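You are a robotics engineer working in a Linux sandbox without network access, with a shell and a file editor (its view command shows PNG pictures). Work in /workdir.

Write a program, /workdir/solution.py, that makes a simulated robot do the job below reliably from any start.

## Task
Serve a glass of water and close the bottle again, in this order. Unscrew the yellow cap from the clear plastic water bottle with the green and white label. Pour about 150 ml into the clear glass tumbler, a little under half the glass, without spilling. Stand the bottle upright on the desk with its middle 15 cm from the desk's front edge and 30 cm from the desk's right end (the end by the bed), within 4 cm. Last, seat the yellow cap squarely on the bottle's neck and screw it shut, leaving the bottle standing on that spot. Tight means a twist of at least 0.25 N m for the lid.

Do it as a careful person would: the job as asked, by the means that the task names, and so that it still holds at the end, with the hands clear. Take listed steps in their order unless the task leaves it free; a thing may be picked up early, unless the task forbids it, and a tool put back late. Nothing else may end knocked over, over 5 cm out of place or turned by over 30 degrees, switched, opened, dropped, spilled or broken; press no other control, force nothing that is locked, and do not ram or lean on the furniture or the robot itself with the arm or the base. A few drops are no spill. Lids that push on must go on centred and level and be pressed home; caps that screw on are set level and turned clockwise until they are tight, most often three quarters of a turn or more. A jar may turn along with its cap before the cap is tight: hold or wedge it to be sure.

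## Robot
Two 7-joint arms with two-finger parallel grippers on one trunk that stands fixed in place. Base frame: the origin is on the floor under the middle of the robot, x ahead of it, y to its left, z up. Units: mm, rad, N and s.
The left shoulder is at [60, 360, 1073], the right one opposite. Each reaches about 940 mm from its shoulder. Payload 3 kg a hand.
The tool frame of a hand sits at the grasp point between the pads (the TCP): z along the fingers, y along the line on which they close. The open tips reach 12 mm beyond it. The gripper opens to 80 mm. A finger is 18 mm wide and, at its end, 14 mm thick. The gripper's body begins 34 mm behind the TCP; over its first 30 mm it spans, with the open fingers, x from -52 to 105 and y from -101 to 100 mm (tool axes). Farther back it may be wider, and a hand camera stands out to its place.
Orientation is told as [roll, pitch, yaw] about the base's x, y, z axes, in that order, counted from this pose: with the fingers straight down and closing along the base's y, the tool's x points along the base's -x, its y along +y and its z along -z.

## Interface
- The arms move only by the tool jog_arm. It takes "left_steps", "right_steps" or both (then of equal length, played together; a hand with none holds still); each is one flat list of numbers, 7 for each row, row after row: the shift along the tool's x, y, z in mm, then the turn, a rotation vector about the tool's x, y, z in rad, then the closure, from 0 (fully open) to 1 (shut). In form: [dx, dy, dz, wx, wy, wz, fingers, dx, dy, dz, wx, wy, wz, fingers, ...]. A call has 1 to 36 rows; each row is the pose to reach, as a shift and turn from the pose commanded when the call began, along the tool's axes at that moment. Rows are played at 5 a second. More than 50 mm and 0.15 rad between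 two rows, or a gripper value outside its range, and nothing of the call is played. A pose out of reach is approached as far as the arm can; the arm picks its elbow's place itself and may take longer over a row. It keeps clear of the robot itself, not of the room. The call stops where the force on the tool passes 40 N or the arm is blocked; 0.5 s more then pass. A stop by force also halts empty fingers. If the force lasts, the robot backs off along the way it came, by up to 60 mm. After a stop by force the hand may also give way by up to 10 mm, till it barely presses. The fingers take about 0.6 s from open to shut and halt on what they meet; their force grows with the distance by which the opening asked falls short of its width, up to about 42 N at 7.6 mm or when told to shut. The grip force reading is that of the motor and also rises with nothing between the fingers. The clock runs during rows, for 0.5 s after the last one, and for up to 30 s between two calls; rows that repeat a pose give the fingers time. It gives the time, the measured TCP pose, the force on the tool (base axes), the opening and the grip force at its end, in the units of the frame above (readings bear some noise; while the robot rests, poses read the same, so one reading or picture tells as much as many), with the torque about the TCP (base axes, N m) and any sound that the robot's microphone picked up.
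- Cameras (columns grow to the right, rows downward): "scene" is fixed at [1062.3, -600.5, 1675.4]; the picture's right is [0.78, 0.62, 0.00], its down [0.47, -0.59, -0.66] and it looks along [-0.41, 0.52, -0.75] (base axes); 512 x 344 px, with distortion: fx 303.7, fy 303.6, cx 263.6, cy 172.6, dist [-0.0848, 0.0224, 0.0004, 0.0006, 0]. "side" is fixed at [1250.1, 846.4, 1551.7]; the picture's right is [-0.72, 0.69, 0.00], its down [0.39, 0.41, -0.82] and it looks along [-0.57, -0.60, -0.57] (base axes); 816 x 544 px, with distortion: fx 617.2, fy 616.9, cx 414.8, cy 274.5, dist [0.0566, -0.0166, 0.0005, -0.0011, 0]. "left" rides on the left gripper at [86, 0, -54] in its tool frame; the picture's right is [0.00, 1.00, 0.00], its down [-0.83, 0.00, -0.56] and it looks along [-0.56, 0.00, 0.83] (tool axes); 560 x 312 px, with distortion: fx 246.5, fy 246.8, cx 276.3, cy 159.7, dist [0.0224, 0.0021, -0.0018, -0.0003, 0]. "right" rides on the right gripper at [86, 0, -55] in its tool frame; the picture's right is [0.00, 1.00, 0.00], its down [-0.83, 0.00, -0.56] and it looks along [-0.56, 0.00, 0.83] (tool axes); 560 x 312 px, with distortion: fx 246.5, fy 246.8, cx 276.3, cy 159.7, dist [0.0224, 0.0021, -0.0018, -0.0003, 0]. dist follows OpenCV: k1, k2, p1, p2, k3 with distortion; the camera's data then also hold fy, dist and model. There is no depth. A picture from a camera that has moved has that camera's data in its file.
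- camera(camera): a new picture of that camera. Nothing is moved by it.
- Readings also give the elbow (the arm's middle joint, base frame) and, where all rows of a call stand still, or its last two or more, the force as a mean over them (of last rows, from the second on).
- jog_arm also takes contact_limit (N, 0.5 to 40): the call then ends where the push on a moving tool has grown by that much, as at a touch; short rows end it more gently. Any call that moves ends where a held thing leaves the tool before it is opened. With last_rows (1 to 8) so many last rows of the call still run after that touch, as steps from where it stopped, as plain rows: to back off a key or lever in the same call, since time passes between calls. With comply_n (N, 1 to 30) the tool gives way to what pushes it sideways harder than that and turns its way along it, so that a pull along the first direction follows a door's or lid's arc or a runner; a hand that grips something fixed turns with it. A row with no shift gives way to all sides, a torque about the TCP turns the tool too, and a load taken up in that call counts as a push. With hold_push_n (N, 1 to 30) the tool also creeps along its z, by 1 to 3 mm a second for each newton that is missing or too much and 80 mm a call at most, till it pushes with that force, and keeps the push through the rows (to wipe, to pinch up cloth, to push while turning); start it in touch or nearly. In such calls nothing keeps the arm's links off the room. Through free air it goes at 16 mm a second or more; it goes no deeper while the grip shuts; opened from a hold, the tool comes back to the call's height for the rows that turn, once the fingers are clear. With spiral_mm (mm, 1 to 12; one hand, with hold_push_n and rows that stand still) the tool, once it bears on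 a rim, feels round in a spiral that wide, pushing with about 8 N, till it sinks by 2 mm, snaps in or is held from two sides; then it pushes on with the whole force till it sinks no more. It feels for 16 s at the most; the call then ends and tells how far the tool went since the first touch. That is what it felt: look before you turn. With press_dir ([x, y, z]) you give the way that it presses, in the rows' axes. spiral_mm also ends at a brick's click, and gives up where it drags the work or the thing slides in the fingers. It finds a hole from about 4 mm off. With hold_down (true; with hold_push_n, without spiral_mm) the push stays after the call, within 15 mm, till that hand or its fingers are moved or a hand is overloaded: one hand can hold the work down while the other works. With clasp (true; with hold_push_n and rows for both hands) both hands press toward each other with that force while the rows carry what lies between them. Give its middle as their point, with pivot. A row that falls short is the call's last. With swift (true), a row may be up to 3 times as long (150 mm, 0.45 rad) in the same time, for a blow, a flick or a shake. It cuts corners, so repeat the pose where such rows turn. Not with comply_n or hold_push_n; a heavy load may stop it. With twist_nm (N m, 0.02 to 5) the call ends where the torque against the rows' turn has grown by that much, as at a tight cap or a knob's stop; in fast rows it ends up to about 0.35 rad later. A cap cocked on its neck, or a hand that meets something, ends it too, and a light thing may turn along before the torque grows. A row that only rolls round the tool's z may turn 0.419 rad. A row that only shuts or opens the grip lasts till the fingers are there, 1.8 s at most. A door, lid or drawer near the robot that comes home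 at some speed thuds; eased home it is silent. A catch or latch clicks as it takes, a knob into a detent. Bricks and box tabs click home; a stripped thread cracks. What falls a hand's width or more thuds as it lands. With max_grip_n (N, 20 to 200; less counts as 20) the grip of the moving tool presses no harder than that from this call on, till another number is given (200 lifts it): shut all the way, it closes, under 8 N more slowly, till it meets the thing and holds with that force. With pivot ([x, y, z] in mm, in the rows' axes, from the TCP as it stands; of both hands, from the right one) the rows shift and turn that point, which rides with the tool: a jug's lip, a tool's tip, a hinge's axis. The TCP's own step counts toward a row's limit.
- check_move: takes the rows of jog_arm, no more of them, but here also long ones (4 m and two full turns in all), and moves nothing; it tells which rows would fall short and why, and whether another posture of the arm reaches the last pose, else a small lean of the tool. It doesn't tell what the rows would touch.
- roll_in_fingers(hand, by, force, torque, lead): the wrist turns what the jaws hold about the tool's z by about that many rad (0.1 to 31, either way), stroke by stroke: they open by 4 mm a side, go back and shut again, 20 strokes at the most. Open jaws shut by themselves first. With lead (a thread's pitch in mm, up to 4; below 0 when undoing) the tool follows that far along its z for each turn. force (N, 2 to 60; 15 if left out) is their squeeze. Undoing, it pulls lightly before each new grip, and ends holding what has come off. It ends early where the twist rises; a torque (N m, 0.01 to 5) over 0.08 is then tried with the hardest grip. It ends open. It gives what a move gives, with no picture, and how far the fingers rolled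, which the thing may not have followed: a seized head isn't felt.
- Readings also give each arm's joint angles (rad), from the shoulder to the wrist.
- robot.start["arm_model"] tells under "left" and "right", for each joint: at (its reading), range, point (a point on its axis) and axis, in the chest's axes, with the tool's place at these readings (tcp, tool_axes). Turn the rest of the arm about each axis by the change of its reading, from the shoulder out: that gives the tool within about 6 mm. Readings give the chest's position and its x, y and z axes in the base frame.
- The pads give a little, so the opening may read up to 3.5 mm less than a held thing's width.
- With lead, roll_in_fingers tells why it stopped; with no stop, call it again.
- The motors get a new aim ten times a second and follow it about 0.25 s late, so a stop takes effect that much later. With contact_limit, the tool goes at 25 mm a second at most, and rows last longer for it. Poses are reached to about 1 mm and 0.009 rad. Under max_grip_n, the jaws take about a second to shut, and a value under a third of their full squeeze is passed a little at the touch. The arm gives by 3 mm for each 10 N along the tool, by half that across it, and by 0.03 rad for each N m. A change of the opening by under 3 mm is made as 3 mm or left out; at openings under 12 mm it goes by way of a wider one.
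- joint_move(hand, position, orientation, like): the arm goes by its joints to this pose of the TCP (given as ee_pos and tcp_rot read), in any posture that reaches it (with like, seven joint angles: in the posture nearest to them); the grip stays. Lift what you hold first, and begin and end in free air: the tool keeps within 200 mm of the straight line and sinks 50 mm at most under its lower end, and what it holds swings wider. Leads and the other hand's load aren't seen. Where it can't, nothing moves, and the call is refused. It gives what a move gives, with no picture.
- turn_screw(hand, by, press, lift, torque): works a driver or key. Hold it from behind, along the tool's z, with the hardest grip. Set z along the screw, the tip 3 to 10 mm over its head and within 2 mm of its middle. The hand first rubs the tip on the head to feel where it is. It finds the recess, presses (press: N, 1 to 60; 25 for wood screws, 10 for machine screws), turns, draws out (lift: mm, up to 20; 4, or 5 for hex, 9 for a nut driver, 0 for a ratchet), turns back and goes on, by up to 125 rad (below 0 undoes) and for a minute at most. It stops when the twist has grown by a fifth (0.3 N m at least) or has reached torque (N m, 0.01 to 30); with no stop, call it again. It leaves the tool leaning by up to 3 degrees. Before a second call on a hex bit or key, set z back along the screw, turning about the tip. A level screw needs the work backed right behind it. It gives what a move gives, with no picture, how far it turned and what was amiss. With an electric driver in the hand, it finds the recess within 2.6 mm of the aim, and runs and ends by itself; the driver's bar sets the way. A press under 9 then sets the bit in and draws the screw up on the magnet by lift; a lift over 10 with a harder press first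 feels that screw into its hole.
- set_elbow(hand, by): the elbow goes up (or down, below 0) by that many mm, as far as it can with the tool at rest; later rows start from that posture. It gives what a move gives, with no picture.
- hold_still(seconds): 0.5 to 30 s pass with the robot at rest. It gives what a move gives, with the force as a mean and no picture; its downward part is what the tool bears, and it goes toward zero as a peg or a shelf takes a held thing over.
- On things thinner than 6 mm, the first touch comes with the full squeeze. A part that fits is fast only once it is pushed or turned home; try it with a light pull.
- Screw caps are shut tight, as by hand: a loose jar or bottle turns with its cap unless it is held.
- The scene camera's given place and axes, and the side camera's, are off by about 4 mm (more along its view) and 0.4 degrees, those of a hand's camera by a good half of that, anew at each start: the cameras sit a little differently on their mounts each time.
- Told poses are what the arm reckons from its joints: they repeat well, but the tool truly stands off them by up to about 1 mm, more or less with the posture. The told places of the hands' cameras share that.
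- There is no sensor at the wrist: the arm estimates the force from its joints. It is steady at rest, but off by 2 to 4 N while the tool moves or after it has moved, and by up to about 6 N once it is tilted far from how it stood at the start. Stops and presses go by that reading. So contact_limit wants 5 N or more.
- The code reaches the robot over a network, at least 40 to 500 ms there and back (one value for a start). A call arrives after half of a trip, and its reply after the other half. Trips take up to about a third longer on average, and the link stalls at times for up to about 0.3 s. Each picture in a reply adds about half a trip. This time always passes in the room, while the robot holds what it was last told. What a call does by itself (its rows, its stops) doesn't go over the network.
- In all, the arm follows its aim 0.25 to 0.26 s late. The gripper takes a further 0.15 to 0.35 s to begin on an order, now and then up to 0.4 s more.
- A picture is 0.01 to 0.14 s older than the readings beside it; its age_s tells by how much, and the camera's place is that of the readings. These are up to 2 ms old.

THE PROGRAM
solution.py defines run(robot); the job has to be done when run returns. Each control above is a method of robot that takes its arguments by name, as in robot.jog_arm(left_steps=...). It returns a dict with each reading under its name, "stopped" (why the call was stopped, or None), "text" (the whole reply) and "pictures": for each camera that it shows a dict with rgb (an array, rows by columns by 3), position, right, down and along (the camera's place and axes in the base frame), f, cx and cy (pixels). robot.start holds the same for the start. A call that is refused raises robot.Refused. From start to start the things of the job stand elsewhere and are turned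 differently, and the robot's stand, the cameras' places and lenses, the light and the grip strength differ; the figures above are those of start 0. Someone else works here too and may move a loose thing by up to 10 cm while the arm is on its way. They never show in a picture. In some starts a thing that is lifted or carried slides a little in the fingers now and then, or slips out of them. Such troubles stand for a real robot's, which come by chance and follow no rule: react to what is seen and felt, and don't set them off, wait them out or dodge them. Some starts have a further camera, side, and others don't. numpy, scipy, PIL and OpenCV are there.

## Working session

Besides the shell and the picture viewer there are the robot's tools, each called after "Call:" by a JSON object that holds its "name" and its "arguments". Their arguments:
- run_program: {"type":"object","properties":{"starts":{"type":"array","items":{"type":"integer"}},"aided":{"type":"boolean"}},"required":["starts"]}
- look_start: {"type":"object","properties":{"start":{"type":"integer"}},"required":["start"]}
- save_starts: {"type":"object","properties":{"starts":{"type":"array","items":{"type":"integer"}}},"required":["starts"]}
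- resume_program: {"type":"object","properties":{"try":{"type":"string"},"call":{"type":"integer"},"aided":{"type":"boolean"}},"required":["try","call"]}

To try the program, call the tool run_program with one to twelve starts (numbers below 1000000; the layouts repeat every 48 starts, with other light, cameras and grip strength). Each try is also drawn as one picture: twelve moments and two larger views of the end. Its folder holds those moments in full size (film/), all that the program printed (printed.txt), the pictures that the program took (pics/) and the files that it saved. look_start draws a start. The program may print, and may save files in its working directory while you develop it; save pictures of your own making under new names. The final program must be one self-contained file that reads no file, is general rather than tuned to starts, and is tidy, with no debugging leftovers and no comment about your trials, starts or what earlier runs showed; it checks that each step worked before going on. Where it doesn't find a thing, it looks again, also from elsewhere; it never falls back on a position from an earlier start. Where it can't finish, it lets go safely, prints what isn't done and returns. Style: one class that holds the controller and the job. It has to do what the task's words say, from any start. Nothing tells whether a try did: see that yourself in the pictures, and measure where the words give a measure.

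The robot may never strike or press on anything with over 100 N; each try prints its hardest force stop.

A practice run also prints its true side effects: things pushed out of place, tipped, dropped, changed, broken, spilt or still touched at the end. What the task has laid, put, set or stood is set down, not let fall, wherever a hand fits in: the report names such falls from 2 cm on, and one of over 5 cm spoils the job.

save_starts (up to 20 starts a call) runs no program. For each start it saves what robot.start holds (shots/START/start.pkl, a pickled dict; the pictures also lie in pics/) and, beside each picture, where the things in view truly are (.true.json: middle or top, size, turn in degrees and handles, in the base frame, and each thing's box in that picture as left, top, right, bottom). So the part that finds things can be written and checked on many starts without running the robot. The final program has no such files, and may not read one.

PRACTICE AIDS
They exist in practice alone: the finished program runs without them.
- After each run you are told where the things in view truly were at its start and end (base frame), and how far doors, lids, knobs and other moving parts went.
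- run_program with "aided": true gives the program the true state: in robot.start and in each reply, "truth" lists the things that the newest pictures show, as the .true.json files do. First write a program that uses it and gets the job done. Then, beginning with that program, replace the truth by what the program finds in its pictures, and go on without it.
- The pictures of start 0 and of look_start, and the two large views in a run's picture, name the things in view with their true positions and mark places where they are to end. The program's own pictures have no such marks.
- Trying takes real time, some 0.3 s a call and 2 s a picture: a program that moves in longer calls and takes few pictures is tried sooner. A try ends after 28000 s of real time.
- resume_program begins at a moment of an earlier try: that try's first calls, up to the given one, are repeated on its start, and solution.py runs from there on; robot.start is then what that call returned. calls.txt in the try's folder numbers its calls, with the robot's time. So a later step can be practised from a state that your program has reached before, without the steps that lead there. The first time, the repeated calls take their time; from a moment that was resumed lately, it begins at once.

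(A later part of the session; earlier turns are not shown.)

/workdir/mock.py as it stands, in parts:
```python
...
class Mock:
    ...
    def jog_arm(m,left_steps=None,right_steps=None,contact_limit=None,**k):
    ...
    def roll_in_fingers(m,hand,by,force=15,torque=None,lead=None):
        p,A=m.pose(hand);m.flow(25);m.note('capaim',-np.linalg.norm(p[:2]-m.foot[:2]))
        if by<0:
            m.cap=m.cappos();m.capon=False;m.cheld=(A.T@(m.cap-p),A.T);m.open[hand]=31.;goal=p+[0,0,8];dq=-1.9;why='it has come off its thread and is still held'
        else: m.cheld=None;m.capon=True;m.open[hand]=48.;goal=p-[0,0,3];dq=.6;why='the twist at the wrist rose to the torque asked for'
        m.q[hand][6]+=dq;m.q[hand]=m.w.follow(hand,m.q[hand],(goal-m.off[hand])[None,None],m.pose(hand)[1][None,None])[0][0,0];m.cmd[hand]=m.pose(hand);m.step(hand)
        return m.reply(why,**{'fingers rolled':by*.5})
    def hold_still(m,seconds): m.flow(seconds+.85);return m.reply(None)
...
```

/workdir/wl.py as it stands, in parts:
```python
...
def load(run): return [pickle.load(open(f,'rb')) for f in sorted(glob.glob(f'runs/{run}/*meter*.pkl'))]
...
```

```bash
cd /workdir && head -3 runs/049_start199/printed.txt; grep -h -B6 -A3 "it turns too hard" runs/*/log.txt | cut -c1-220 | head -60; grep -h "centre_over_cap ->" -A4 runs/02[4-8]*/log.txt | cut -c1-200 | head -80
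```

```text
t: 90.2 | left_ee_pos: [675.8, 88.4, 912.3] | left_tcp_rot: [-0.011, -1.435, -0.974] | left_contact_force: [-3.9, -0.8, 0.0] | left_wrist_torque: [-0.17, 0.19, 0.39] | left_grip_width: 58.0 | left_finger_force: 15.5 | right_ee_pos: [676.7, 87.2, 994.2] | right_tcp_rot: [0.0, -0.006, 0.599] | right_contact_force: [0.6, -2.2, 0.0] | right_wrist_torque: [0.14, 0.1, 0.1] | right_grip_width: 52.1 | right_finger_force: 0.1 | right_joint angles: [0.653, 0.787, -0.042, 1.091, 0.03, 1.26, 0.016] | right joints allow a turn about the tool's z of: [2.269, -3.84]
{'name': 'water bottle', 'centre': [677.0, 88.0, 887.0], 'size': [64.0, 64.0, 213.0], 'yaw': 124.0, 'tilt': 0, 'foot_top_z': [780.0, 993.0]}
{'name': 'lid', 'centre': [677.0, 88.0, 990.0], 'size': [32.0, 32.0, 13.0], 'yaw': 124.0, 'tilt': 0, 'foot_top_z': [983.0, 997.0]}
#14 centre_over_cap -> [723.8  12.6] err [ 4.31 -2.6   0.  ]
unscrew t=63.9 [723.8  12.6]
   >> t 92.4 fingers rolled: -6.632 | strokes: 3 | stopped: it has come off its thread and is still held L [721.3, 17.9, 913.7] 57.1 R [723.6, 11.8, 1001.8] 30.7
  #15 see_gap -> 12.18 true [724.0, 13.0, 1023.0] 1
lay_cap_aside t=95.4 top
--
#14 centre_over_cap -> [676.7  89.9] err [-0.53  1.05  0.  ]
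unscrew t=76.8 [676.7  89.9]
   >> t 106.3 fingers rolled: -6.632 | strokes: 3 | stopped: it has come off its thread and is still held L [676.1, 88.8, 913.1] 56.5 R [675.8, 89.4, 1001.7] 31.0
  #15 see_gap -> 12.07 true [676.0, 90.0, 1022.0] 1
lay_cap_aside t=109.8 top
--
#15 centre_over_cap -> [724.7   9.4] err [-0.07  0.36  0.  ]
unscrew t=63.8 [724.7   9.4]
   >> t 91.0 fingers rolled: -6.632 | strokes: 3 | stopped: it has come off its thread and is still held L [721.9, 13.3, 913.0] 56.6 R [724.0, 10.8, 1002.8] 30.6
  #16 see_gap -> 11.79 true [724.0, 11.0, 1023.0] 0
lay_cap_aside t=93.8 top
--
#14 centre_over_cap -> [675.3  82.2] err [-5.28  0.84  0.  ]
unscrew t=64.8 [675.3  82.2]
   >> t 93.7 fingers rolled: -6.632 | strokes: 3 | stopped: it has come off its thread and is still held L [674.6, 84.0, 912.2] 57.9 R [675.2, 82.8, 1001.2] 30.9
  #15 see_gap -> 10.72 true [675.0, 83.0, 1023.0] 0
lay_cap_aside t=97.1 top
--
#14 centre_over_cap -> [722.6  13.3] err [ 1.22 -2.13  0.  ]
unscrew t=63.0 [722.6  13.3]
   >> t 92.9 fingers rolled: -6.632 | strokes: 3 | stopped: it has come off its thread and is still held L [721.2, 15.9, 912.4] 57.8 R [723.5, 12.8, 1001.3] 30.8
  #15 see_gap -> 11.82 true [723.0, 13.0, 1022.0] 0
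lay_cap_aside t=96.3 top
--
#18 centre_over_cap -> [718.8  33.1] err [-3.85 -2.3   0.  ]
unscrew t=89.9 [718.8  33.1]
   >> t 117.5 fingers rolled: -6.632 | strokes: 3 | stopped: it has come off its thread and is still held L [718.7, 30.8, 914.1] 55.5 R [717.7, 31.9, 1001.4] 30.7
  #19 see_gap -> 10.68 true [719.0, 32.0, 1023.0] 0
lay_cap_aside t=120.5 top
--
#15 centre_over_cap -> [727.2   7.1] err [4.33 2.84 0.  ]
unscrew t=81.3 [727.2   7.1]
   >> t 111.2 fingers rolled: -6.632 | strokes: 3 | stopped: it has come off its thread and is still held L [724.8, 11.5, 912.6] 57.4 R [727.1, 7.5, 1001.0] 30.7
  #16 see_gap -> 12.42 true [727.0, 8.0, 1023.0] 1
lay_cap_aside t=114.4 top
--
#14 centre_over_cap -> [676.2  74.5] err [-2.47 -3.74  0.  ]
unscrew t=83.6 [676.2  74.5]
   >> t 112.0 fingers rolled: -6.632 | strokes: 3 | stopped: it has come off its thread and is still held L [671.4, 80.7, 912.7] 58.4 R [678.0, 72.9, 1001.8] 30.8
  #15 see_gap -> 12.22 true [677.0, 73.0, 1023.0] 1
lay_cap_aside t=115.3 top
--
#14 centre_over_cap -> [699.4  57.6] err [-0.63 -1.1   0.  ]
unscrew t=83.7 [699.4  57.6]
   >> t 111.8 fingers rolled: -6.458 | strokes: 3 | stopped: it has come off its thread and is still held L [697.7, 59.3, 911.3] 58.4 R [699.7, 57.4, 1002.6] 31.0
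  #15 see_gap -> 11.84 true [699.0, 58.0, 1023.0] 1
lay_cap_aside t=114.9 top
--
#14 centre_over_cap -> [626.9 132. ] err [0.79 1.04 0.  ]
unscrew t=88.7 [626.9 132. ]
   >> t 117.2 fingers rolled: -6.632 | strokes: 3 | stopped: it has come off its thread and is still held L [625.3, 132.6, 912.7] 56.9 R [628.2, 130.1, 1002.2] 30.4
  #15 see_gap -> 11.81 true [628.0, 130.0, 1022.0] 1
lay_cap_aside t=120.6 top
--
#14 centre_over_cap -> [725.7   8.2] err [0.56 1.48 0.  ]
unscrew t=74.7 [725.7   8.2]
   >> t 102.0 fingers rolled: -6.632 | strokes: 3 | stopped: it has come off its thread and is still held L [721.7, 12.9, 915.0] 56.6 R [726.4, 6.0, 1002.6] 30.6
  #15 see_gap -> 11.38 true [727.0, 6.0, 1023.0] 0
lay_cap_aside t=104.8 top
--
#14 centre_over_cap -> [673.1  88.8] err [ 0.79 -2.36  0.  ]
unscrew t=69.7 [673.1  88.8]
   >> t 98.7 fingers rolled: -6.632 | strokes: 3 | stopped: it has come off its thread and is still held L [672.0, 92.2, 912.7] 57.9 R [674.7, 88.6, 1001.4] 31.0
  #15 see_gap -> 11.78 true [675.0, 89.0, 1023.0] 1
lay_cap_aside t=101.6 top
```

```bash
cd /workdir && cat > exp_head.py <<'EOF'
def show(tag, r):
    T = {t["name"]: t for t in r.get("truth") or []}
    b, l = T.get("water bottle", {}), T.get("lid", {})
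    print(tag, "t", r.get("t"), "L", r.get("left_grip_width"), r.get("left_finger_force"), "R", r.get("right_ee_pos"), r.get("right_grip_width"), "|", r.get("fingers rolled"), r.get("strokes"), r.get("stopped"), "|", b.get("centre"), b.get("yaw"), b.get("tilt"), l.get("centre"), l.get("yaw"))
def roll(robot, by, torque=1.5, force=20):
    try:
        show(f"roll {by}", robot.roll_in_fingers(hand="right", by=by, force=force, torque=torque, lead=-3.0))
    except robot.Refused as e:
        print("refused:", e)
        show("after", robot.hold_still(seconds=0.5))
def left(robot, n):
    show(f"grip {n}", robot.jog_arm(left_steps=[0, 0, 0, 0, 0, 0, 1.0], max_grip_n=n))
EOF
cat exp_head.py > solution.py; cat >> solution.py <<'EOF'
def run(robot):
    show("start", robot.start)
    for by in (-0.6, -0.6, -1.0, -9.0):
        roll(robot, by)
EOF
```

```text
(no output)
```

Call:
{"name": "resume_program", "arguments": {"try": "048_start199", "call": 56, "aided": true}}

```text
start 199: the program ran to its end; ended at 149 s after 4 calls; force stops 0; side effects: water is still touched; water/cap is still touched; picture: runs/050_start199/film.png
truly, at the start (base frame, mm): water bottle middle [730.0, 542.0, 886.0], turned 162.0 degrees; tumbler middle [665.0, 246.0, 826.0], turned -50.0 degrees; front desk strip top [705.0, 235.0, 780.0], turned -90.0 degrees; lid middle [730.0, 542.0, 990.0], turned 162.0 degrees
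truly, at the end (base frame, mm): water bottle middle [677.0, 87.0, 887.0], turned 139.0 degrees; tumbler middle [665.0, 246.0, 826.0], turned -50.0 degrees; front desk strip top [705.0, 235.0, 780.0], turned -90.0 degrees; lid middle [678.0, 88.0, 999.0], turned 138.0 degrees; near power lead middle [936.0, 253.0, 786.0]; crumpled plastic bag middle [946.0, 238.0, 784.0], its own corners [[859.0, 340.0, 787.0], [869.0, 152.0, 780.0], [1030.0, 134.0, 781.0], [1028.0, 333.0, 780.0]], 80% lying open; near lead plug middle [959.0, 233.0, 800.0], turned 35.0 degrees; video lead middle [1007.0, 54.0, 784.0]; bottom paper sheet middle [1038.0, 13.0, 805.0], its own corners [[926.0, 103.0, 794.0], [939.0, -92.0, 795.0], [1150.0, -78.0, 816.0], [1136.0, 118.0, 815.0]], 100% lying open; top paper sheet middle [1039.0, 14.0, 806.0], its own corners [[924.0, 101.0, 794.0], [944.0, -94.0, 796.0], [1154.0, -72.0, 817.0], [1133.0, 123.0, 815.0]], 100% lying open; middle paper sheet middle [1040.0, 15.0, 806.0], its own corners [[922.0, 98.0, 794.0], [948.0, -96.0, 797.0], [1158.0, -67.0, 817.0], [1131.0, 127.0, 815.0]], 100% lying open; near video lead plug middle [1037.0, 181.0, 788.0], turned 172.0 degrees; near lead connector middle [1004.0, 268.0, 789.0], turned -174.0 degrees; lower blue folder cover middle [1024.0, -63.0, 796.0], turned to -0.0 degrees (shut 0.0, open 178.0); lower blue folder middle [1023.0, -63.0, 794.0], turned -86.0 degrees; upper blue folder middle [1038.0, -56.0, 799.0], turned -86.0 degrees
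truly, parts that move: lower blue folder cover turns from 0 (shut) to 178 (open) degrees: -0 at the start, -0 to -0 on the way, -0 at the end
start t 90.2 L 58.0 15.5 R [676.7, 87.2, 994.2] 52.1 | None None None | [677.0, 88.0, 887.0] 124.0 0 [677.0, 88.0, 990.0] 124.0
roll -0.6 t 98.1 L 58.0 16.1 R [676.9, 87.9, 993.8] 47.9 | -0.593 1 None | [676.0, 88.0, 887.0] 128.0 2 [679.0, 85.0, 991.0] 128.0
roll -0.6 t 106.2 L 56.3 16.1 R [676.7, 87.7, 994.1] 48.2 | -0.593 1 None | [677.0, 88.0, 887.0] 139.0 0 [677.0, 88.0, 990.0] 139.0
roll -1.0 t 113.5 L 56.3 15.8 R [677.5, 87.7, 994.7] 48.2 | -0.995 1 None | [677.0, 88.0, 887.0] 139.0 0 [677.0, 88.0, 990.0] 140.0
roll -9.0 t 149.2 L 56.3 15.7 R [677.7, 87.0, 1004.4] 30.8 | -7.679 3 it has come off its thread and is still held | [677.0, 87.0, 887.0] 139.0 0 [678.0, 88.0, 999.0] 138.0
```

```bash
cd /workdir && cat exp_head.py > solution.py; cat >> solution.py <<'EOF'
def run(robot):
    show("start", robot.start)
    left(robot, 32)
    roll(robot, -0.6)
    left(robot, 20)
    show("rest", robot.hold_still(seconds=1.0))
    roll(robot, -9.0)
EOF
```

```text
(no output)
```

Call:
{"name": "resume_program", "arguments": {"try": "048_start199", "call": 56, "aided": true}}

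```text
start 199: the program ran to its end; ended at 127 s after 5 calls; force stops 0; side effects: water is still touched; water/cap is still touched; picture: runs/051_start199/film.png
truly, at the start (base frame, mm): water bottle middle [730.0, 542.0, 886.0], turned 162.0 degrees; tumbler middle [665.0, 246.0, 826.0], turned -50.0 degrees; front desk strip top [705.0, 235.0, 780.0], turned -90.0 degrees; lid middle [730.0, 542.0, 990.0], turned 162.0 degrees
truly, at the end (base frame, mm): water bottle middle [676.0, 87.0, 887.0], turned 126.0 degrees; tumbler middle [665.0, 246.0, 826.0], turned -50.0 degrees; front desk strip top [705.0, 235.0, 780.0], turned -90.0 degrees; lid middle [677.0, 87.0, 999.0], turned 60.0 degrees; near power lead middle [936.0, 253.0, 786.0]; crumpled plastic bag middle [946.0, 238.0, 784.0], its own corners [[859.0, 340.0, 787.0], [869.0, 152.0, 780.0], [1030.0, 134.0, 781.0], [1028.0, 333.0, 780.0]], 80% lying open; near lead plug middle [959.0, 233.0, 800.0], turned 35.0 degrees; video lead middle [1007.0, 54.0, 784.0]; bottom paper sheet middle [1038.0, 13.0, 805.0], its own corners [[926.0, 103.0, 794.0], [939.0, -92.0, 795.0], [1150.0, -78.0, 816.0], [1136.0, 118.0, 815.0]], 100% lying open; top paper sheet middle [1039.0, 14.0, 806.0], its own corners [[924.0, 101.0, 794.0], [944.0, -94.0, 796.0], [1154.0, -72.0, 817.0], [1133.0, 123.0, 815.0]], 100% lying open; middle paper sheet middle [1040.0, 15.0, 806.0], its own corners [[922.0, 98.0, 794.0], [948.0, -96.0, 797.0], [1158.0, -67.0, 817.0], [1131.0, 127.0, 815.0]], 100% lying open; near video lead plug middle [1037.0, 181.0, 788.0], turned 172.0 degrees; near lead connector middle [1004.0, 268.0, 789.0], turned -174.0 degrees; lower blue folder cover middle [1024.0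, -63.0, 796.0], turned to -0.0 degrees (shut 0.0, open 178.0); lower blue folder middle [1023.0, -63.0, 794.0], turned -86.0 degrees; upper blue folder middle [1038.0, -56.0, 799.0], turned -86.0 degrees
truly, parts that move: lower blue folder cover turns from 0 (shut) to 178 (open) degrees: -0 at the start, -0 to -0 on the way, -0 at the end
start t 90.2 L 58.0 15.5 R [676.7, 87.2, 994.2] 52.1 | None None None | [677.0, 88.0, 887.0] 124.0 0 [677.0, 88.0, 990.0] 124.0
grip 32 t 91.5 L 56.3 29.1 R [676.8, 87.3, 994.1] 52.1 | None None None | [677.0, 88.0, 887.0] 124.0 0 [677.0, 88.0, 990.0] 124.0
roll -0.6 t 98.4 L 56.3 29.0 R [676.6, 87.6, 993.8] 47.9 | -0.593 1 None | [676.0, 88.0, 887.0] 124.0 1 [677.0, 88.0, 990.0] 125.0
grip 20 t 99.7 L 56.8 24.4 R [676.6, 87.6, 993.8] 47.9 | None None None | [676.0, 88.0, 887.0] 124.0 0 [677.0, 88.0, 990.0] 125.0
rest t 101.3 L 56.8 23.8 R [676.6, 87.6, 993.8] 47.9 | None None None | [676.0, 88.0, 887.0] 124.0 1 [677.0, 88.0, 990.0] 125.0
roll -9.0 t 126.8 L 57.1 22.3 R [676.3, 86.6, 1002.4] 30.5 | -6.109 3 it has come off its thread and is still held | [676.0, 87.0, 887.0] 126.0 0 [677.0, 87.0, 999.0] 60.0
```

```bash
cd /workdir && cp final_v4.py solution.py; cat runs/05[01]_start199/printed.txt
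```

```text
start t 90.2 L 58.0 15.5 R [676.7, 87.2, 994.2] 52.1 | None None None | [677.0, 88.0, 887.0] 124.0 0 [677.0, 88.0, 990.0] 124.0
roll -0.6 t 98.1 L 58.0 16.1 R [676.9, 87.9, 993.8] 47.9 | -0.593 1 None | [676.0, 88.0, 887.0] 128.0 2 [679.0, 85.0, 991.0] 128.0
roll -0.6 t 106.2 L 56.3 16.1 R [676.7, 87.7, 994.1] 48.2 | -0.593 1 None | [677.0, 88.0, 887.0] 139.0 0 [677.0, 88.0, 990.0] 139.0
roll -1.0 t 113.5 L 56.3 15.8 R [677.5, 87.7, 994.7] 48.2 | -0.995 1 None | [677.0, 88.0, 887.0] 139.0 0 [677.0, 88.0, 990.0] 140.0
roll -9.0 t 149.2 L 56.3 15.7 R [677.7, 87.0, 1004.4] 30.8 | -7.679 3 it has come off its thread and is still held | [677.0, 87.0, 887.0] 139.0 0 [678.0, 88.0, 999.0] 138.0
start t 90.2 L 58.0 15.5 R [676.7, 87.2, 994.2] 52.1 | None None None | [677.0, 88.0, 887.0] 124.0 0 [677.0, 88.0, 990.0] 124.0
grip 32 t 91.5 L 56.3 29.1 R [676.8, 87.3, 994.1] 52.1 | None None None | [677.0, 88.0, 887.0] 124.0 0 [677.0, 88.0, 990.0] 124.0
roll -0.6 t 98.4 L 56.3 29.0 R [676.6, 87.6, 993.8] 47.9 | -0.593 1 None | [676.0, 88.0, 887.0] 124.0 1 [677.0, 88.0, 990.0] 125.0
grip 20 t 99.7 L 56.8 24.4 R [676.6, 87.6, 993.8] 47.9 | None None None | [676.0, 88.0, 887.0] 124.0 0 [677.0, 88.0, 990.0] 125.0
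rest t 101.3 L 56.8 23.8 R [676.6, 87.6, 993.8] 47.9 | None None None | [676.0, 88.0, 887.0] 124.0 1 [677.0, 88.0, 990.0] 125.0
roll -9.0 t 126.8 L 57.1 22.3 R [676.3, 86.6, 1002.4] 30.5 | -6.109 3 it has come off its thread and is still held | [676.0, 87.0, 887.0] 126.0 0 [677.0, 87.0, 999.0] 60.0
```

```bash
cd /workdir && cat exp_head.py > solution.py; cat >> solution.py <<'EOF'
def run(robot):
    show("start", robot.start)
    left(robot, 28)
    roll(robot, -9.0)
    show("lift", robot.jog_arm(right_steps=[0, 0, -10, 0, 0, 0, 1.0, 0, 0, -24, 0, 0, 0, 1.0], max_grip_n=30))
    for n in (20, 26, 30, 33, 36, 39, 42, 200):
        left(robot, n)
        show("rest", robot.hold_still(seconds=1.5))
EOF
for r in runs/00[1-9]*/ runs/01[0-2]*/; do grep -Hi "left_grip_width\|buckl\|crush\|dent" $r/printed.txt 2>/dev/null | head -3 | cut -c1-160; done | head -30
```

```text
runs/003_start5//printed.txt:left_grip_width: 80.0
runs/003_start5//printed.txt:left_grip_width: 80.0
runs/003_start5//printed.txt:chest axes: [[1.0, -0.0001, 0.0002], [0.0001, 1.0, 0.0002], [-0.0002, -0.0002, 1.0]] ['stopped', 'text', 't', 'left_ee_pos', 'left_
runs/008_start0//printed.txt:    if x: log('   t',r['t'],x[:230],'L',r['left_ee_pos'],r['left_grip_width'],'R',r['right_ee_pos'],r['right_grip_width'])
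runs/008_start8//printed.txt:    if x: log('   t',r['t'],x[:230],'L',r['left_ee_pos'],r['left_grip_width'],'R',r['right_ee_pos'],r['right_grip_width'])
```

Call:
{"name": "resume_program", "arguments": {"try": "048_start199", "call": 56, "aided": true}}

```text
start 199: the program ran to its end; ended at 169 s after 19 calls; force stops 0; side effects: water broken; water is still touched; water/cap is still touched; picture: runs/052_start199/film.png
truly, at the start (base frame, mm): water bottle middle [730.0, 542.0, 886.0], turned 162.0 degrees; tumbler middle [665.0, 246.0, 826.0], turned -50.0 degrees; front desk strip top [705.0, 235.0, 780.0], turned -90.0 degrees; lid middle [730.0, 542.0, 990.0], turned 162.0 degrees
truly, at the end (base frame, mm): water bottle middle [677.0, 86.0, 887.0], turned 129.0 degrees; tumbler middle [665.0, 246.0, 826.0], turned -50.0 degrees; front desk strip top [705.0, 235.0, 780.0], turned -90.0 degrees; lid middle [676.0, 87.0, 1023.0], turned -161.0 degrees; near power lead middle [936.0, 253.0, 786.0]; crumpled plastic bag middle [946.0, 238.0, 784.0], its own corners [[859.0, 340.0, 787.0], [869.0, 152.0, 780.0], [1030.0, 134.0, 781.0], [1028.0, 333.0, 780.0]], 80% lying open; near lead plug middle [959.0, 233.0, 800.0], turned 35.0 degrees; video lead middle [1007.0, 54.0, 784.0]; bottom paper sheet middle [1038.0, 13.0, 805.0], its own corners [[926.0, 103.0, 794.0], [939.0, -92.0, 795.0], [1150.0, -78.0, 816.0], [1136.0, 118.0, 815.0]], 100% lying open; top paper sheet middle [1039.0, 14.0, 806.0], its own corners [[924.0, 101.0, 794.0], [944.0, -94.0, 796.0], [1154.0, -72.0, 817.0], [1133.0, 123.0, 815.0]], 100% lying open; middle paper sheet middle [1040.0, 15.0, 806.0], its own corners [[922.0, 98.0, 794.0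], [948.0, -96.0, 797.0], [1158.0, -67.0, 817.0], [1131.0, 127.0, 815.0]], 100% lying open; near video lead plug middle [1037.0, 181.0, 788.0], turned 172.0 degrees; near lead connector middle [1004.0, 268.0, 789.0], turned -174.0 degrees; lower blue folder cover middle [1024.0, -63.0, 796.0], turned to -0.0 degrees (shut 0.0, open 178.0); lower blue folder middle [1023.0, -63.0, 794.0], turned -86.0 degrees; upper blue folder middle [1038.0, -56.0, 799.0], turned -86.0 degrees
truly, parts that move: lower blue folder cover turns from 0 (shut) to 178 (open) degrees: -0 at the start, -0 to -0 on the way, -0 at the end
 None None None | [677.0, 88.0, 887.0] 124.0 0 [677.0, 88.0, 990.0] 124.0
roll -9.0 t 142.0 L 56.6 25.0 R [675.5, 86.8, 1004.3] 30.8 | -9.006 6 it has come off its thread and is still held | [677.0, 86.0, 887.0] 128.0 0 [677.0, 87.0, 999.0] -161.0
lift t 143.0 L 56.3 24.1 R [674.8, 86.3, 1028.4] 30.8 | None None None | [677.0, 86.0, 887.0] 128.0 0 [676.0, 87.0, 1023.0] -161.0
grip 20 t 144.3 L 56.6 22.2 R [674.7, 86.5, 1028.3] 30.8 | None None None | [677.0, 86.0, 887.0] 128.0 0 [676.0, 87.0, 1023.0] -161.0
rest t 146.4 L 56.6 21.7 R [674.7, 86.5, 1028.4] 30.8 | None None None | [677.0, 86.0, 887.0] 128.0 0 [676.0, 87.0, 1023.0] -161.0
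grip 26 t 147.2 L 56.6 22.2 R [674.7, 86.5, 1028.4] 30.8 | None None None | [677.0, 86.0, 887.0] 128.0 0 [676.0, 87.0, 1023.0] -161.0
rest t 149.3 L 56.6 22.7 R [674.7, 86.5, 1028.3] 30.8 | None None None | [677.0, 86.0, 887.0] 128.0 0 [676.0, 87.0, 1023.0] -161.0
grip 30 t 150.6 L 55.7 26.6 R [674.7, 86.5, 1028.4] 30.8 | None None None | [677.0, 85.0, 887.0] 128.0 0 [676.0, 87.0, 1023.0] -161.0
rest t 152.6 L 55.7 26.7 R [674.7, 86.5, 1028.4] 30.8 | None None None | [677.0, 85.0, 887.0] 128.0 0 [676.0, 87.0, 1023.0] -161.0
grip 33 t 153.9 L 54.9 27.7 R [674.8, 86.5, 1028.4] 30.8 | None None None | [677.0, 85.0, 887.0] 128.0 0 [676.0, 87.0, 1023.0] -161.0
rest t 156.0 L 54.3 28.4 R [674.7, 86.5, 1028.3] 30.8 | None None None | [677.0, 85.0, 887.0] 128.0 0 [676.0, 87.0, 1023.0] -161.0
grip 36 t 156.8 L 54.3 27.9 R [674.7, 86.5, 1028.4] 30.8 | None None None | [677.0, 85.0, 887.0] 128.0 0 [676.0, 87.0, 1023.0] -161.0
rest t 158.9 L 54.3 28.5 R [674.8, 86.5, 1028.4] 30.8 | None None None | [677.0, 86.0, 887.0] 128.0 0 [676.0, 87.0, 1023.0] -161.0
grip 39 t 159.7 L 54.3 27.4 R [674.8, 86.5, 1028.4] 30.8 | None None None | [677.0, 85.0, 887.0] 128.0 0 [676.0, 87.0, 1023.0] -161.0
rest t 161.8 L 54.3 28.5 R [674.7, 86.5, 1028.3] 30.8 | None None None | [677.0, 85.0, 887.0] 128.0 0 [676.0, 87.0, 1023.0] -161.0
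grip 42 t 163.0 L 50.4 42.6 R [674.6, 86.5, 1028.4] 30.8 | None None None | [677.0, 86.0, 887.0] 128.0 0 [676.0, 87.0, 1023.0] -161.0
rest t 165.1 L 49.3 36.2 R [674.6, 86.5, 1028.4] 30.8 | None None None | [677.0, 86.0, 887.0] 128.0 0 [676.0, 87.0, 1023.0] -161.0
grip 200 t 166.4 L 44.2 44.2 R [674.7, 86.5, 1028.4] 30.8 | None None None | [677.0, 86.0, 887.0] 129.0 0 [676.0, 87.0, 1023.0] -161.0
rest t 168.5 L 44.2 43.7 R [674.6, 86.5, 1028.4] 30.8 | None None None | [677.0, 86.0, 887.0] 129.0 0 [676.0, 87.0, 1023.0] -161.0
```

```bash
cd /workdir && cp final_v4.py solution.py; cat runs/052_start199/printed.txt; python3 - <<'EOF'
import pickle,glob,numpy as np,re,collections
R=collections.defaultdict(list)
for f in sorted(glob.glob('runs/02[4-8]*/*sight_held_bottle*.pkl')):
    d=pickle.load(open(f,'rb'));h='right' if d['own']['mirrored'] else 'left'
    R[f.split('/')[1]].append((d['st'][h+'_finger_force'],d['st'][h+'_grip_width']))
for k,v in R.items(): print(k,' '.join(f'{a:.0f}/{b:.0f}' for a,b in v))
EOF
```

```text
start t 90.2 L 58.0 15.5 R [676.7, 87.2, 994.2] 52.1 | None None None | [677.0, 88.0, 887.0] 124.0 0 [677.0, 88.0, 990.0] 124.0
grip 28 t 91.5 L 56.8 24.4 R [676.8, 87.3, 994.1] 52.1 | None None None | [677.0, 88.0, 887.0] 124.0 0 [677.0, 88.0, 990.0] 124.0
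roll -9.0 t 142.0 L 56.6 25.0 R [675.5, 86.8, 1004.3] 30.8 | -9.006 6 it has come off its thread and is still held | [677.0, 86.0, 887.0] 128.0 0 [677.0, 87.0, 999.0] -161.0
lift t 143.0 L 56.3 24.1 R [674.8, 86.3, 1028.4] 30.8 | None None None | [677.0, 86.0, 887.0] 128.0 0 [676.0, 87.0, 1023.0] -161.0
grip 20 t 144.3 L 56.6 22.2 R [674.7, 86.5, 1028.3] 30.8 | None None None | [677.0, 86.0, 887.0] 128.0 0 [676.0, 87.0, 1023.0] -161.0
rest t 146.4 L 56.6 21.7 R [674.7, 86.5, 1028.4] 30.8 | None None None | [677.0, 86.0, 887.0] 128.0 0 [676.0, 87.0, 1023.0] -161.0
grip 26 t 147.2 L 56.6 22.2 R [674.7, 86.5, 1028.4] 30.8 | None None None | [677.0, 86.0, 887.0] 128.0 0 [676.0, 87.0, 1023.0] -161.0
rest t 149.3 L 56.6 22.7 R [674.7, 86.5, 1028.3] 30.8 | None None None | [677.0, 86.0, 887.0] 128.0 0 [676.0, 87.0, 1023.0] -161.0
grip 30 t 150.6 L 55.7 26.6 R [674.7, 86.5, 1028.4] 30.8 | None None None | [677.0, 85.0, 887.0] 128.0 0 [676.0, 87.0, 1023.0] -161.0
rest t 152.6 L 55.7 26.7 R [674.7, 86.5, 1028.4] 30.8 | None None None | [677.0, 85.0, 887.0] 128.0 0 [676.0, 87.0, 1023.0] -161.0
grip 33 t 153.9 L 54.9 27.7 R [674.8, 86.5, 1028.4] 30.8 | None None None | [677.0, 85.0, 887.0] 128.0 0 [676.0, 87.0, 1023.0] -161.0
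rest t 156.0 L 54.3 28.4 R [674.7, 86.5, 1028.3] 30.8 | None None None | [677.0, 85.0, 887.0] 128.0 0 [676.0, 87.0, 1023.0] -161.0
grip 36 t 156.8 L 54.3 27.9 R [674.7, 86.5, 1028.4] 30.8 | None None None | [677.0, 85.0, 887.0] 128.0 0 [676.0, 87.0, 1023.0] -161.0
rest t 158.9 L 54.3 28.5 R [674.8, 86.5, 1028.4] 30.8 | None None None | [677.0, 86.0, 887.0] 128.0 0 [676.0, 87.0, 1023.0] -161.0
grip 39 t 159.7 L 54.3 27.4 R [674.8, 86.5, 1028.4] 30.8 | None None None | [677.0, 85.0, 887.0] 128.0 0 [676.0, 87.0, 1023.0] -161.0
rest t 161.8 L 54.3 28.5 R [674.7, 86.5, 1028.3] 30.8 | None None None | [677.0, 85.0, 887.0] 128.0 0 [676.0, 87.0, 1023.0] -161.0
grip 42 t 163.0 L 50.4 42.6 R [674.6, 86.5, 1028.4] 30.8 | None None None | [677.0, 86.0, 887.0] 128.0 0 [676.0, 87.0, 1023.0] -161.0
rest t 165.1 L 49.3 36.2 R [674.6, 86.5, 1028.4] 30.8 | None None None | [677.0, 86.0, 887.0] 128.0 0 [676.0, 87.0, 1023.0] -161.0
grip 200 t 166.4 L 44.2 44.2 R [674.7, 86.5, 1028.4] 30.8 | None None None | [677.0, 86.0, 887.0] 129.0 0 [676.0, 87.0, 1023.0] -161.0
rest t 168.5 L 44.2 43.7 R [674.6, 86.5, 1028.4] 30.8 | None None None | [677.0, 86.0, 887.0] 129.0 0 [676.0, 87.0, 1023.0] -161.0
024_start56 19/58 20/57 20/57 19/57 20/57 19/57 19/57
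024_start86 19/56 19/56 19/57 18/56 19/57 18/56 19/56 18/57 18/56 18/56
024_start92 18/58 18/58 17/57 17/59 16/58
024_start93 17/58 17/58 17/58 18/58 17/58 17/58 18/58
024_start94 18/58 17/58 18/58 18/58 18/58 18/58 18/58 20/58 17/58 18/58
025_start63 14/57 17/56 16/56 18/56 18/56 18/56 18/56 13/57
025_start69 18/58 19/57 18/57 19/57 18/57 18/57 19/57
025_start85 14/59 16/58 16/59 17/59 17/59 16/58 17/58 18/58
025_start87 16/58 17/58 16/58 17/58 20/58 18/58 18/58 20/57 18/57
025_start88 21/57 19/57 18/57 19/57 18/57 19/57 15/59
025_start92 18/58 16/58 16/57 18/57 16/57 17/57 15/57
027_start97 18/58 17/58 17/58 18/58 17/58 17/58 18/58
028_start97 19/56 20/56 19/56 19/56 18/56 19/56 19/56 18/56
```

```bash
cd /workdir; cat exp_head.py > solution.py; cat >> solution.py <<'EOF'
def run(robot):
    show("start", robot.start)
    left(robot, 36)
    for by in (-1.0, -1.0, -1.0, -1.0):
        roll(robot, by, force=40)
EOF
```

```text
(no output)
```

Call:
{"name": "resume_program", "arguments": {"try": "048_start199", "call": 56, "aided": true}}

```text
start 199: the program ran to its end; ended at 127 s after 5 calls; force stops 0; side effects: water is still touched; picture: runs/053_start199/film.png
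truly, at the start (base frame, mm): water bottle middle [730.0, 542.0, 886.0], turned 162.0 degrees; tumbler middle [665.0, 246.0, 826.0], turned -50.0 degrees; front desk strip top [705.0, 235.0, 780.0], turned -90.0 degrees; lid middle [730.0, 542.0, 990.0], turned 162.0 degrees
truly, at the end (base frame, mm): water bottle middle [676.0, 88.0, 887.0], turned 124.0 degrees; tumbler middle [665.0, 246.0, 826.0], turned -50.0 degrees; front desk strip top [705.0, 235.0, 780.0], turned -90.0 degrees; lid middle [676.0, 88.0, 993.0], turned -6.0 degrees; near power lead middle [936.0, 253.0, 786.0]; crumpled plastic bag middle [946.0, 238.0, 784.0], its own corners [[859.0, 340.0, 787.0], [869.0, 152.0, 780.0], [1030.0, 134.0, 781.0], [1028.0, 333.0, 780.0]], 80% lying open; near lead plug middle [959.0, 233.0, 800.0], turned 35.0 degrees; video lead middle [1007.0, 54.0, 784.0]; bottom paper sheet middle [1038.0, 13.0, 805.0], its own corners [[926.0, 103.0, 794.0], [939.0, -92.0, 795.0], [1150.0, -78.0, 816.0], [1136.0, 118.0, 815.0]], 100% lying open; top paper sheet middle [1039.0, 14.0, 806.0], its own corners [[924.0, 101.0, 794.0], [944.0, -94.0, 796.0], [1154.0, -72.0, 817.0], [1133.0, 123.0, 815.0]], 100% lying open; middle paper sheet middle [1040.0, 15.0, 806.0], its own corners [[922.0, 98.0, 794.0], [948.0, -96.0, 797.0], [1158.0, -67.0, 817.0], [1131.0, 127.0, 815.0]], 100% lying open; near video lead plug middle [1037.0, 181.0, 788.0], turned 172.0 degrees; near lead connector middle [1004.0, 268.0, 789.0], turned -174.0 degrees; lower blue folder cover middle [1024.0, -63.0, 796.0], turned to -0.0 degrees (shut 0.0, open 178.0); lower blue folder middle [1023.0, -63.0, 794.0], turned -86.0 degrees; upper blue folder middle [1038.0, -56.0, 799.0], turned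 -86.0 degrees
truly, parts that move: lower blue folder cover turns from 0 (shut) to 178 (open) degrees: -0 at the start, -0 to -0 on the way, -0 at the end
start t 90.2 L 58.0 15.5 R [676.7, 87.2, 994.2] 52.1 | None None None | [677.0, 88.0, 887.0] 124.0 0 [677.0, 88.0, 990.0] 124.0
grip 36 t 91.5 L 56.3 29.1 R [676.8, 87.3, 994.1] 52.1 | None None None | [677.0, 88.0, 887.0] 124.0 0 [677.0, 88.0, 990.0] 124.0
roll -1.0 t 98.1 L 54.3 28.0 R [676.5, 87.3, 994.6] 47.9 | -0.995 1 None | [676.0, 88.0, 887.0] 124.0 0 [676.0, 89.0, 991.0] -179.0
roll -1.0 t 104.8 L 54.3 28.2 R [676.6, 87.2, 994.7] 47.9 | -0.995 1 None | [676.0, 88.0, 887.0] 124.0 0 [676.0, 88.0, 991.0] -122.0
roll -1.0 t 111.8 L 54.3 27.7 R [677.1, 88.0, 995.6] 47.9 | -0.995 1 None | [676.0, 88.0, 887.0] 124.0 0 [676.0, 88.0, 992.0] -64.0
roll -1.0 t 127.4 L 54.3 27.6 R [676.8, 88.1, 996.4] 47.6 | -0.995 2 None | [676.0, 88.0, 887.0] 124.0 0 [676.0, 88.0, 993.0] -6.0
```

```bash
cd /workdir && cat exp_head.py > solution.py; cat >> solution.py <<'EOF'
def run(robot):
    show("start", robot.start)
    roll(robot, -9.0, force=36)
EOF
```

```text
(no output)
```

Call:
{"name": "resume_program", "arguments": {"try": "048_start199", "call": 56, "aided": true}}

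```text
start 199: the program ran to its end; ended at 115 s after 1 calls; force stops 0; side effects: water is still touched; water/cap is still touched; picture: runs/054_start199/film.png
truly, at the start (base frame, mm): water bottle middle [730.0, 542.0, 886.0], turned 162.0 degrees; tumbler middle [665.0, 246.0, 826.0], turned -50.0 degrees; front desk strip top [705.0, 235.0, 780.0], turned -90.0 degrees; lid middle [730.0, 542.0, 990.0], turned 162.0 degrees
truly, at the end (base frame, mm): water bottle middle [677.0, 87.0, 887.0], turned 132.0 degrees; tumbler middle [665.0, 246.0, 826.0], turned -50.0 degrees; front desk strip top [705.0, 235.0, 780.0], turned -90.0 degrees; lid middle [677.0, 87.0, 999.0], turned 143.0 degrees; near power lead middle [936.0, 253.0, 786.0]; crumpled plastic bag middle [946.0, 238.0, 784.0], its own corners [[859.0, 340.0, 787.0], [869.0, 152.0, 780.0], [1030.0, 134.0, 781.0], [1028.0, 333.0, 780.0]], 80% lying open; near lead plug middle [959.0, 233.0, 800.0], turned 35.0 degrees; video lead middle [1007.0, 54.0, 784.0]; bottom paper sheet middle [1038.0, 13.0, 805.0], its own corners [[926.0, 103.0, 794.0], [939.0, -92.0, 795.0], [1150.0, -78.0, 816.0], [1136.0, 118.0, 815.0]], 100% lying open; top paper sheet middle [1039.0, 14.0, 806.0], its own corners [[924.0, 101.0, 794.0], [944.0, -94.0, 796.0], [1154.0, -72.0, 817.0], [1133.0, 123.0, 815.0]], 100% lying open; middle paper sheet middle [1040.0, 15.0, 806.0], its own corners [[922.0, 98.0, 794.0], [948.0, -96.0, 797.0], [1158.0, -67.0, 817.0], [1131.0, 127.0, 815.0]], 100% lying open; near video lead plug middle [1037.0, 181.0, 788.0], turned 172.0 degrees; near lead connector middle [1004.0, 268.0, 789.0], turned -174.0 degrees; lower blue folder cover middle [1024.0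, -63.0, 796.0], turned to -0.0 degrees (shut 0.0, open 178.0); lower blue folder middle [1023.0, -63.0, 794.0], turned -86.0 degrees; upper blue folder middle [1038.0, -56.0, 799.0], turned -86.0 degrees
truly, parts that move: lower blue folder cover turns from 0 (shut) to 178 (open) degrees: -0 at the start, -0 to -0 on the way, -0 at the end
start t 90.2 L 58.0 15.5 R [676.7, 87.2, 994.2] 52.1 | None None None | [677.0, 88.0, 887.0] 124.0 0 [677.0, 88.0, 990.0] 124.0
roll -9.0 t 114.6 L 57.4 15.6 R [677.6, 86.9, 1002.9] 30.8 | -6.632 3 it has come off its thread and is still held | [677.0, 87.0, 887.0] 132.0 0 [677.0, 87.0, 999.0] 143.0
```

```bash
cd /workdir && cp final_v4.py solution.py; cat runs/05[34]_start199/printed.txt
```

```text
start t 90.2 L 58.0 15.5 R [676.7, 87.2, 994.2] 52.1 | None None None | [677.0, 88.0, 887.0] 124.0 0 [677.0, 88.0, 990.0] 124.0
grip 36 t 91.5 L 56.3 29.1 R [676.8, 87.3, 994.1] 52.1 | None None None | [677.0, 88.0, 887.0] 124.0 0 [677.0, 88.0, 990.0] 124.0
roll -1.0 t 98.1 L 54.3 28.0 R [676.5, 87.3, 994.6] 47.9 | -0.995 1 None | [676.0, 88.0, 887.0] 124.0 0 [676.0, 89.0, 991.0] -179.0
roll -1.0 t 104.8 L 54.3 28.2 R [676.6, 87.2, 994.7] 47.9 | -0.995 1 None | [676.0, 88.0, 887.0] 124.0 0 [676.0, 88.0, 991.0] -122.0
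roll -1.0 t 111.8 L 54.3 27.7 R [677.1, 88.0, 995.6] 47.9 | -0.995 1 None | [676.0, 88.0, 887.0] 124.0 0 [676.0, 88.0, 992.0] -64.0
roll -1.0 t 127.4 L 54.3 27.6 R [676.8, 88.1, 996.4] 47.6 | -0.995 2 None | [676.0, 88.0, 887.0] 124.0 0 [676.0, 88.0, 993.0] -6.0
start t 90.2 L 58.0 15.5 R [676.7, 87.2, 994.2] 52.1 | None None None | [677.0, 88.0, 887.0] 124.0 0 [677.0, 88.0, 990.0] 124.0
roll -9.0 t 114.6 L 57.4 15.6 R [677.6, 86.9, 1002.9] 30.8 | -6.632 3 it has come off its thread and is still held | [677.0, 87.0, 887.0] 132.0 0 [677.0, 87.0, 999.0] 143.0
```

```bash
cd /workdir && cmp solution.py final_v4.py; wc -l src/*.py; cat src/c_ctrl.py
```

```text
  109 src/a_head.py
  187 src/b_geom.py
  114 src/c_ctrl.py
  324 src/d_plan.py
  226 src/e_see.py
  630 src/f_job.py
 1590 total
    # ---------------------------------------------------------------- the controller

    def take_reply(self, reply):
        self.state.update({name: value for name, value in reply.items() if name != "pictures"})
        return reply

    def real(self, hand):
        """The robot's name for the hand that plays this part."""
        return {LEFT: RIGHT, RIGHT: LEFT}[hand] if self.mirrored else hand

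    def reflect(self, vectors):
        """Takes places or shifts from the real world to the one that the controller shows, or back."""
        vectors = np.array(vectors, float)
        vectors[..., 1] *= -1 if self.mirrored else 1
        return vectors

    def reflect_turn(self, angles):
        """Likewise for rotation vectors, or for roll, pitch and yaw."""
        return self.reflect(angles) * (-1 if self.mirrored else 1)

    def swap_parts(self):
        """Has the arms, both with empty hands, swap their parts."""
        self.mirrored = not self.mirrored
        self.corner, self.glass, self.bottle, self.cap = (
            None if place is None else place * [1, -1] for place in (self.corner, self.glass, self.bottle, self.cap))
        self.closure = {LEFT: 0.0, RIGHT: 0.0}

    def pose(self, hand):
        turn = Rotation.from_euler("xyz", self.reflect_turn(self.state[self.real(hand) + "_tcp_rot"]))
        return self.reflect(self.state[self.real(hand) + "_ee_pos"]), turn.as_matrix() @ FINGERS_DOWN

    def joints(self, hand):
        return np.array(self.state[self.real(hand) + "_joint angles"], float)

    def opening(self, hand):
        return self.state[self.real(hand) + "_grip_width"]

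    def jog(self, hand, shifts, turns, **options):
        rows = np.column_stack([self.reflect(shifts), self.reflect_turn(turns), [self.closure[hand]] * len(shifts)])
        return self.take_reply(self.robot.jog_arm(**{self.real(hand) + "_steps": rows.ravel().tolist()}, **options))

    def play(self, hand, positions, axes, **options):
        """Jogs the tool through these poses. Returns why it was stopped, or None."""
        for first in range(0, len(positions), 36):
            origin, frame = self.pose(hand)
            reply = self.jog(hand, (positions[first:first + 36] - origin) @ frame,
                             Rotation.from_matrix(frame.T @ axes[first:first + 36]).as_rotvec(), **options)
            if reply["stopped"]:
                return reply["stopped"]
        return None

    def move(self, hand, *poses, speed=180.0, turn_speed=0.6, **options):
        """Moves on straight lines through these poses (mm/s, rad/s). Returns why it was stopped, or None."""
        poses = [self.pose(hand), *poses]
        parts = []
        for start, end in zip(poses, poses[1:]):
            seconds = max(np.linalg.norm(end[0] - start[0]) / speed,
                          Rotation.from_matrix(end[1] @ start[1].T).magnitude() / turn_speed)
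            parts.append(self.line(start, end, max(1, int(np.ceil(5 * seconds - 0.01)))))
        return self.play(hand, *(np.concatenate(column) for column in zip(*parts)), **options)

    def shift(self, hand, offset, **options):
        position, axes = self.pose(hand)
        return self.move(hand, (position + offset, axes), **options)

    def travel(self, hand, *poses, **options):
        """A move through free air, which has to arrive."""
        stopped = self.move(hand, *poses, **options)
        if stopped or np.linalg.norm(self.pose(hand)[0] - poses[-1][0]) > 8:
            raise RuntimeError(f"the {self.real(hand)} hand did not arrive ({stopped or 'out of reach'})")

    def glide(self, hand, positions, axes, speed, turn_speed):
        """Moves along a path (mm/s, rad/s), starting and stopping gently. Returns why it was stopped, or None."""
        position, frame = self.pose(hand)
        positions, turns = np.vstack([position, positions]), Rotation.from_matrix(np.concatenate([[frame], axes]))
        spans = np.maximum(np.linalg.norm(np.diff(positions, axis=0), axis=1) / speed,
                           (turns[1:] * turns[:-1].inv()).magnitude() / turn_speed)
        times = np.append(0, np.cumsum(spans + 1e-4))
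        steps = int(np.ceil(5 * times[-1])) + 2
        paces = np.minimum(np.minimum(np.arange(1, steps + 1), np.arange(steps, 0, -1)), 3)
        at = np.minimum(np.cumsum(paces) / paces.sum(), 1) * times[-1]
        return self.play(hand, np.stack([np.interp(at, times, column) for column in positions.T], -1),
                         Slerp(times, turns)(at).as_matrix())

    def grip(self, hand, closure, force=None):
        self.closure[hand] = closure
        self.jog(hand, np.zeros((1, 3)), np.zeros((1, 3)), **({} if force is None else {"max_grip_n": force}))

    def swing(self, hand, pose, posture):
        """Goes to a pose in free air by the joints, into a posture like this one."""
        orientation = self.reflect_turn(Rotation.from_matrix(pose[1] @ FINGERS_DOWN).as_euler("xyz"))
        reply = self.take_reply(self.robot.joint_move(hand=self.real(hand), position=self.reflect(pose[0]).tolist(),
                                                      orientation=orientation.tolist(), like=posture.tolist()))
        if reply["stopped"]:
            raise RuntimeError(f"the {self.real(hand)} arm was stopped on its way ({reply['stopped']})")

    def roll(self, angle, torque, lead):
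        """Turns the cap, stroke by stroke. Returns why the fingers stopped."""
        reply = self.take_reply(self.robot.roll_in_fingers(hand=RIGHT, by=angle, force=20, torque=torque, lead=lead))
        self.closure[RIGHT] = 1.0 if self.holds_cap() else 1 - self.opening(RIGHT) / 80
        return reply["stopped"] or ""

    def holds_cap(self):
        return 24 < self.opening(RIGHT) < 2 * CAP_RADIUS + 2

    def holds_bottle(self):
        return 44 < self.opening(LEFT) < 2 * BOTTLE_RADIUS + 2

    def picture(self, hand):
        picture = dict(self.take_reply(self.robot.camera(camera=self.real(hand)))["pictures"][self.real(hand)])
        picture.update({name: self.reflect(picture[name]) for name in ("position", "right", "down", "along")})
        picture["position"] -= self.pose(hand)[1] @ self.mount_error[hand, self.mirrored]
        return picture
```

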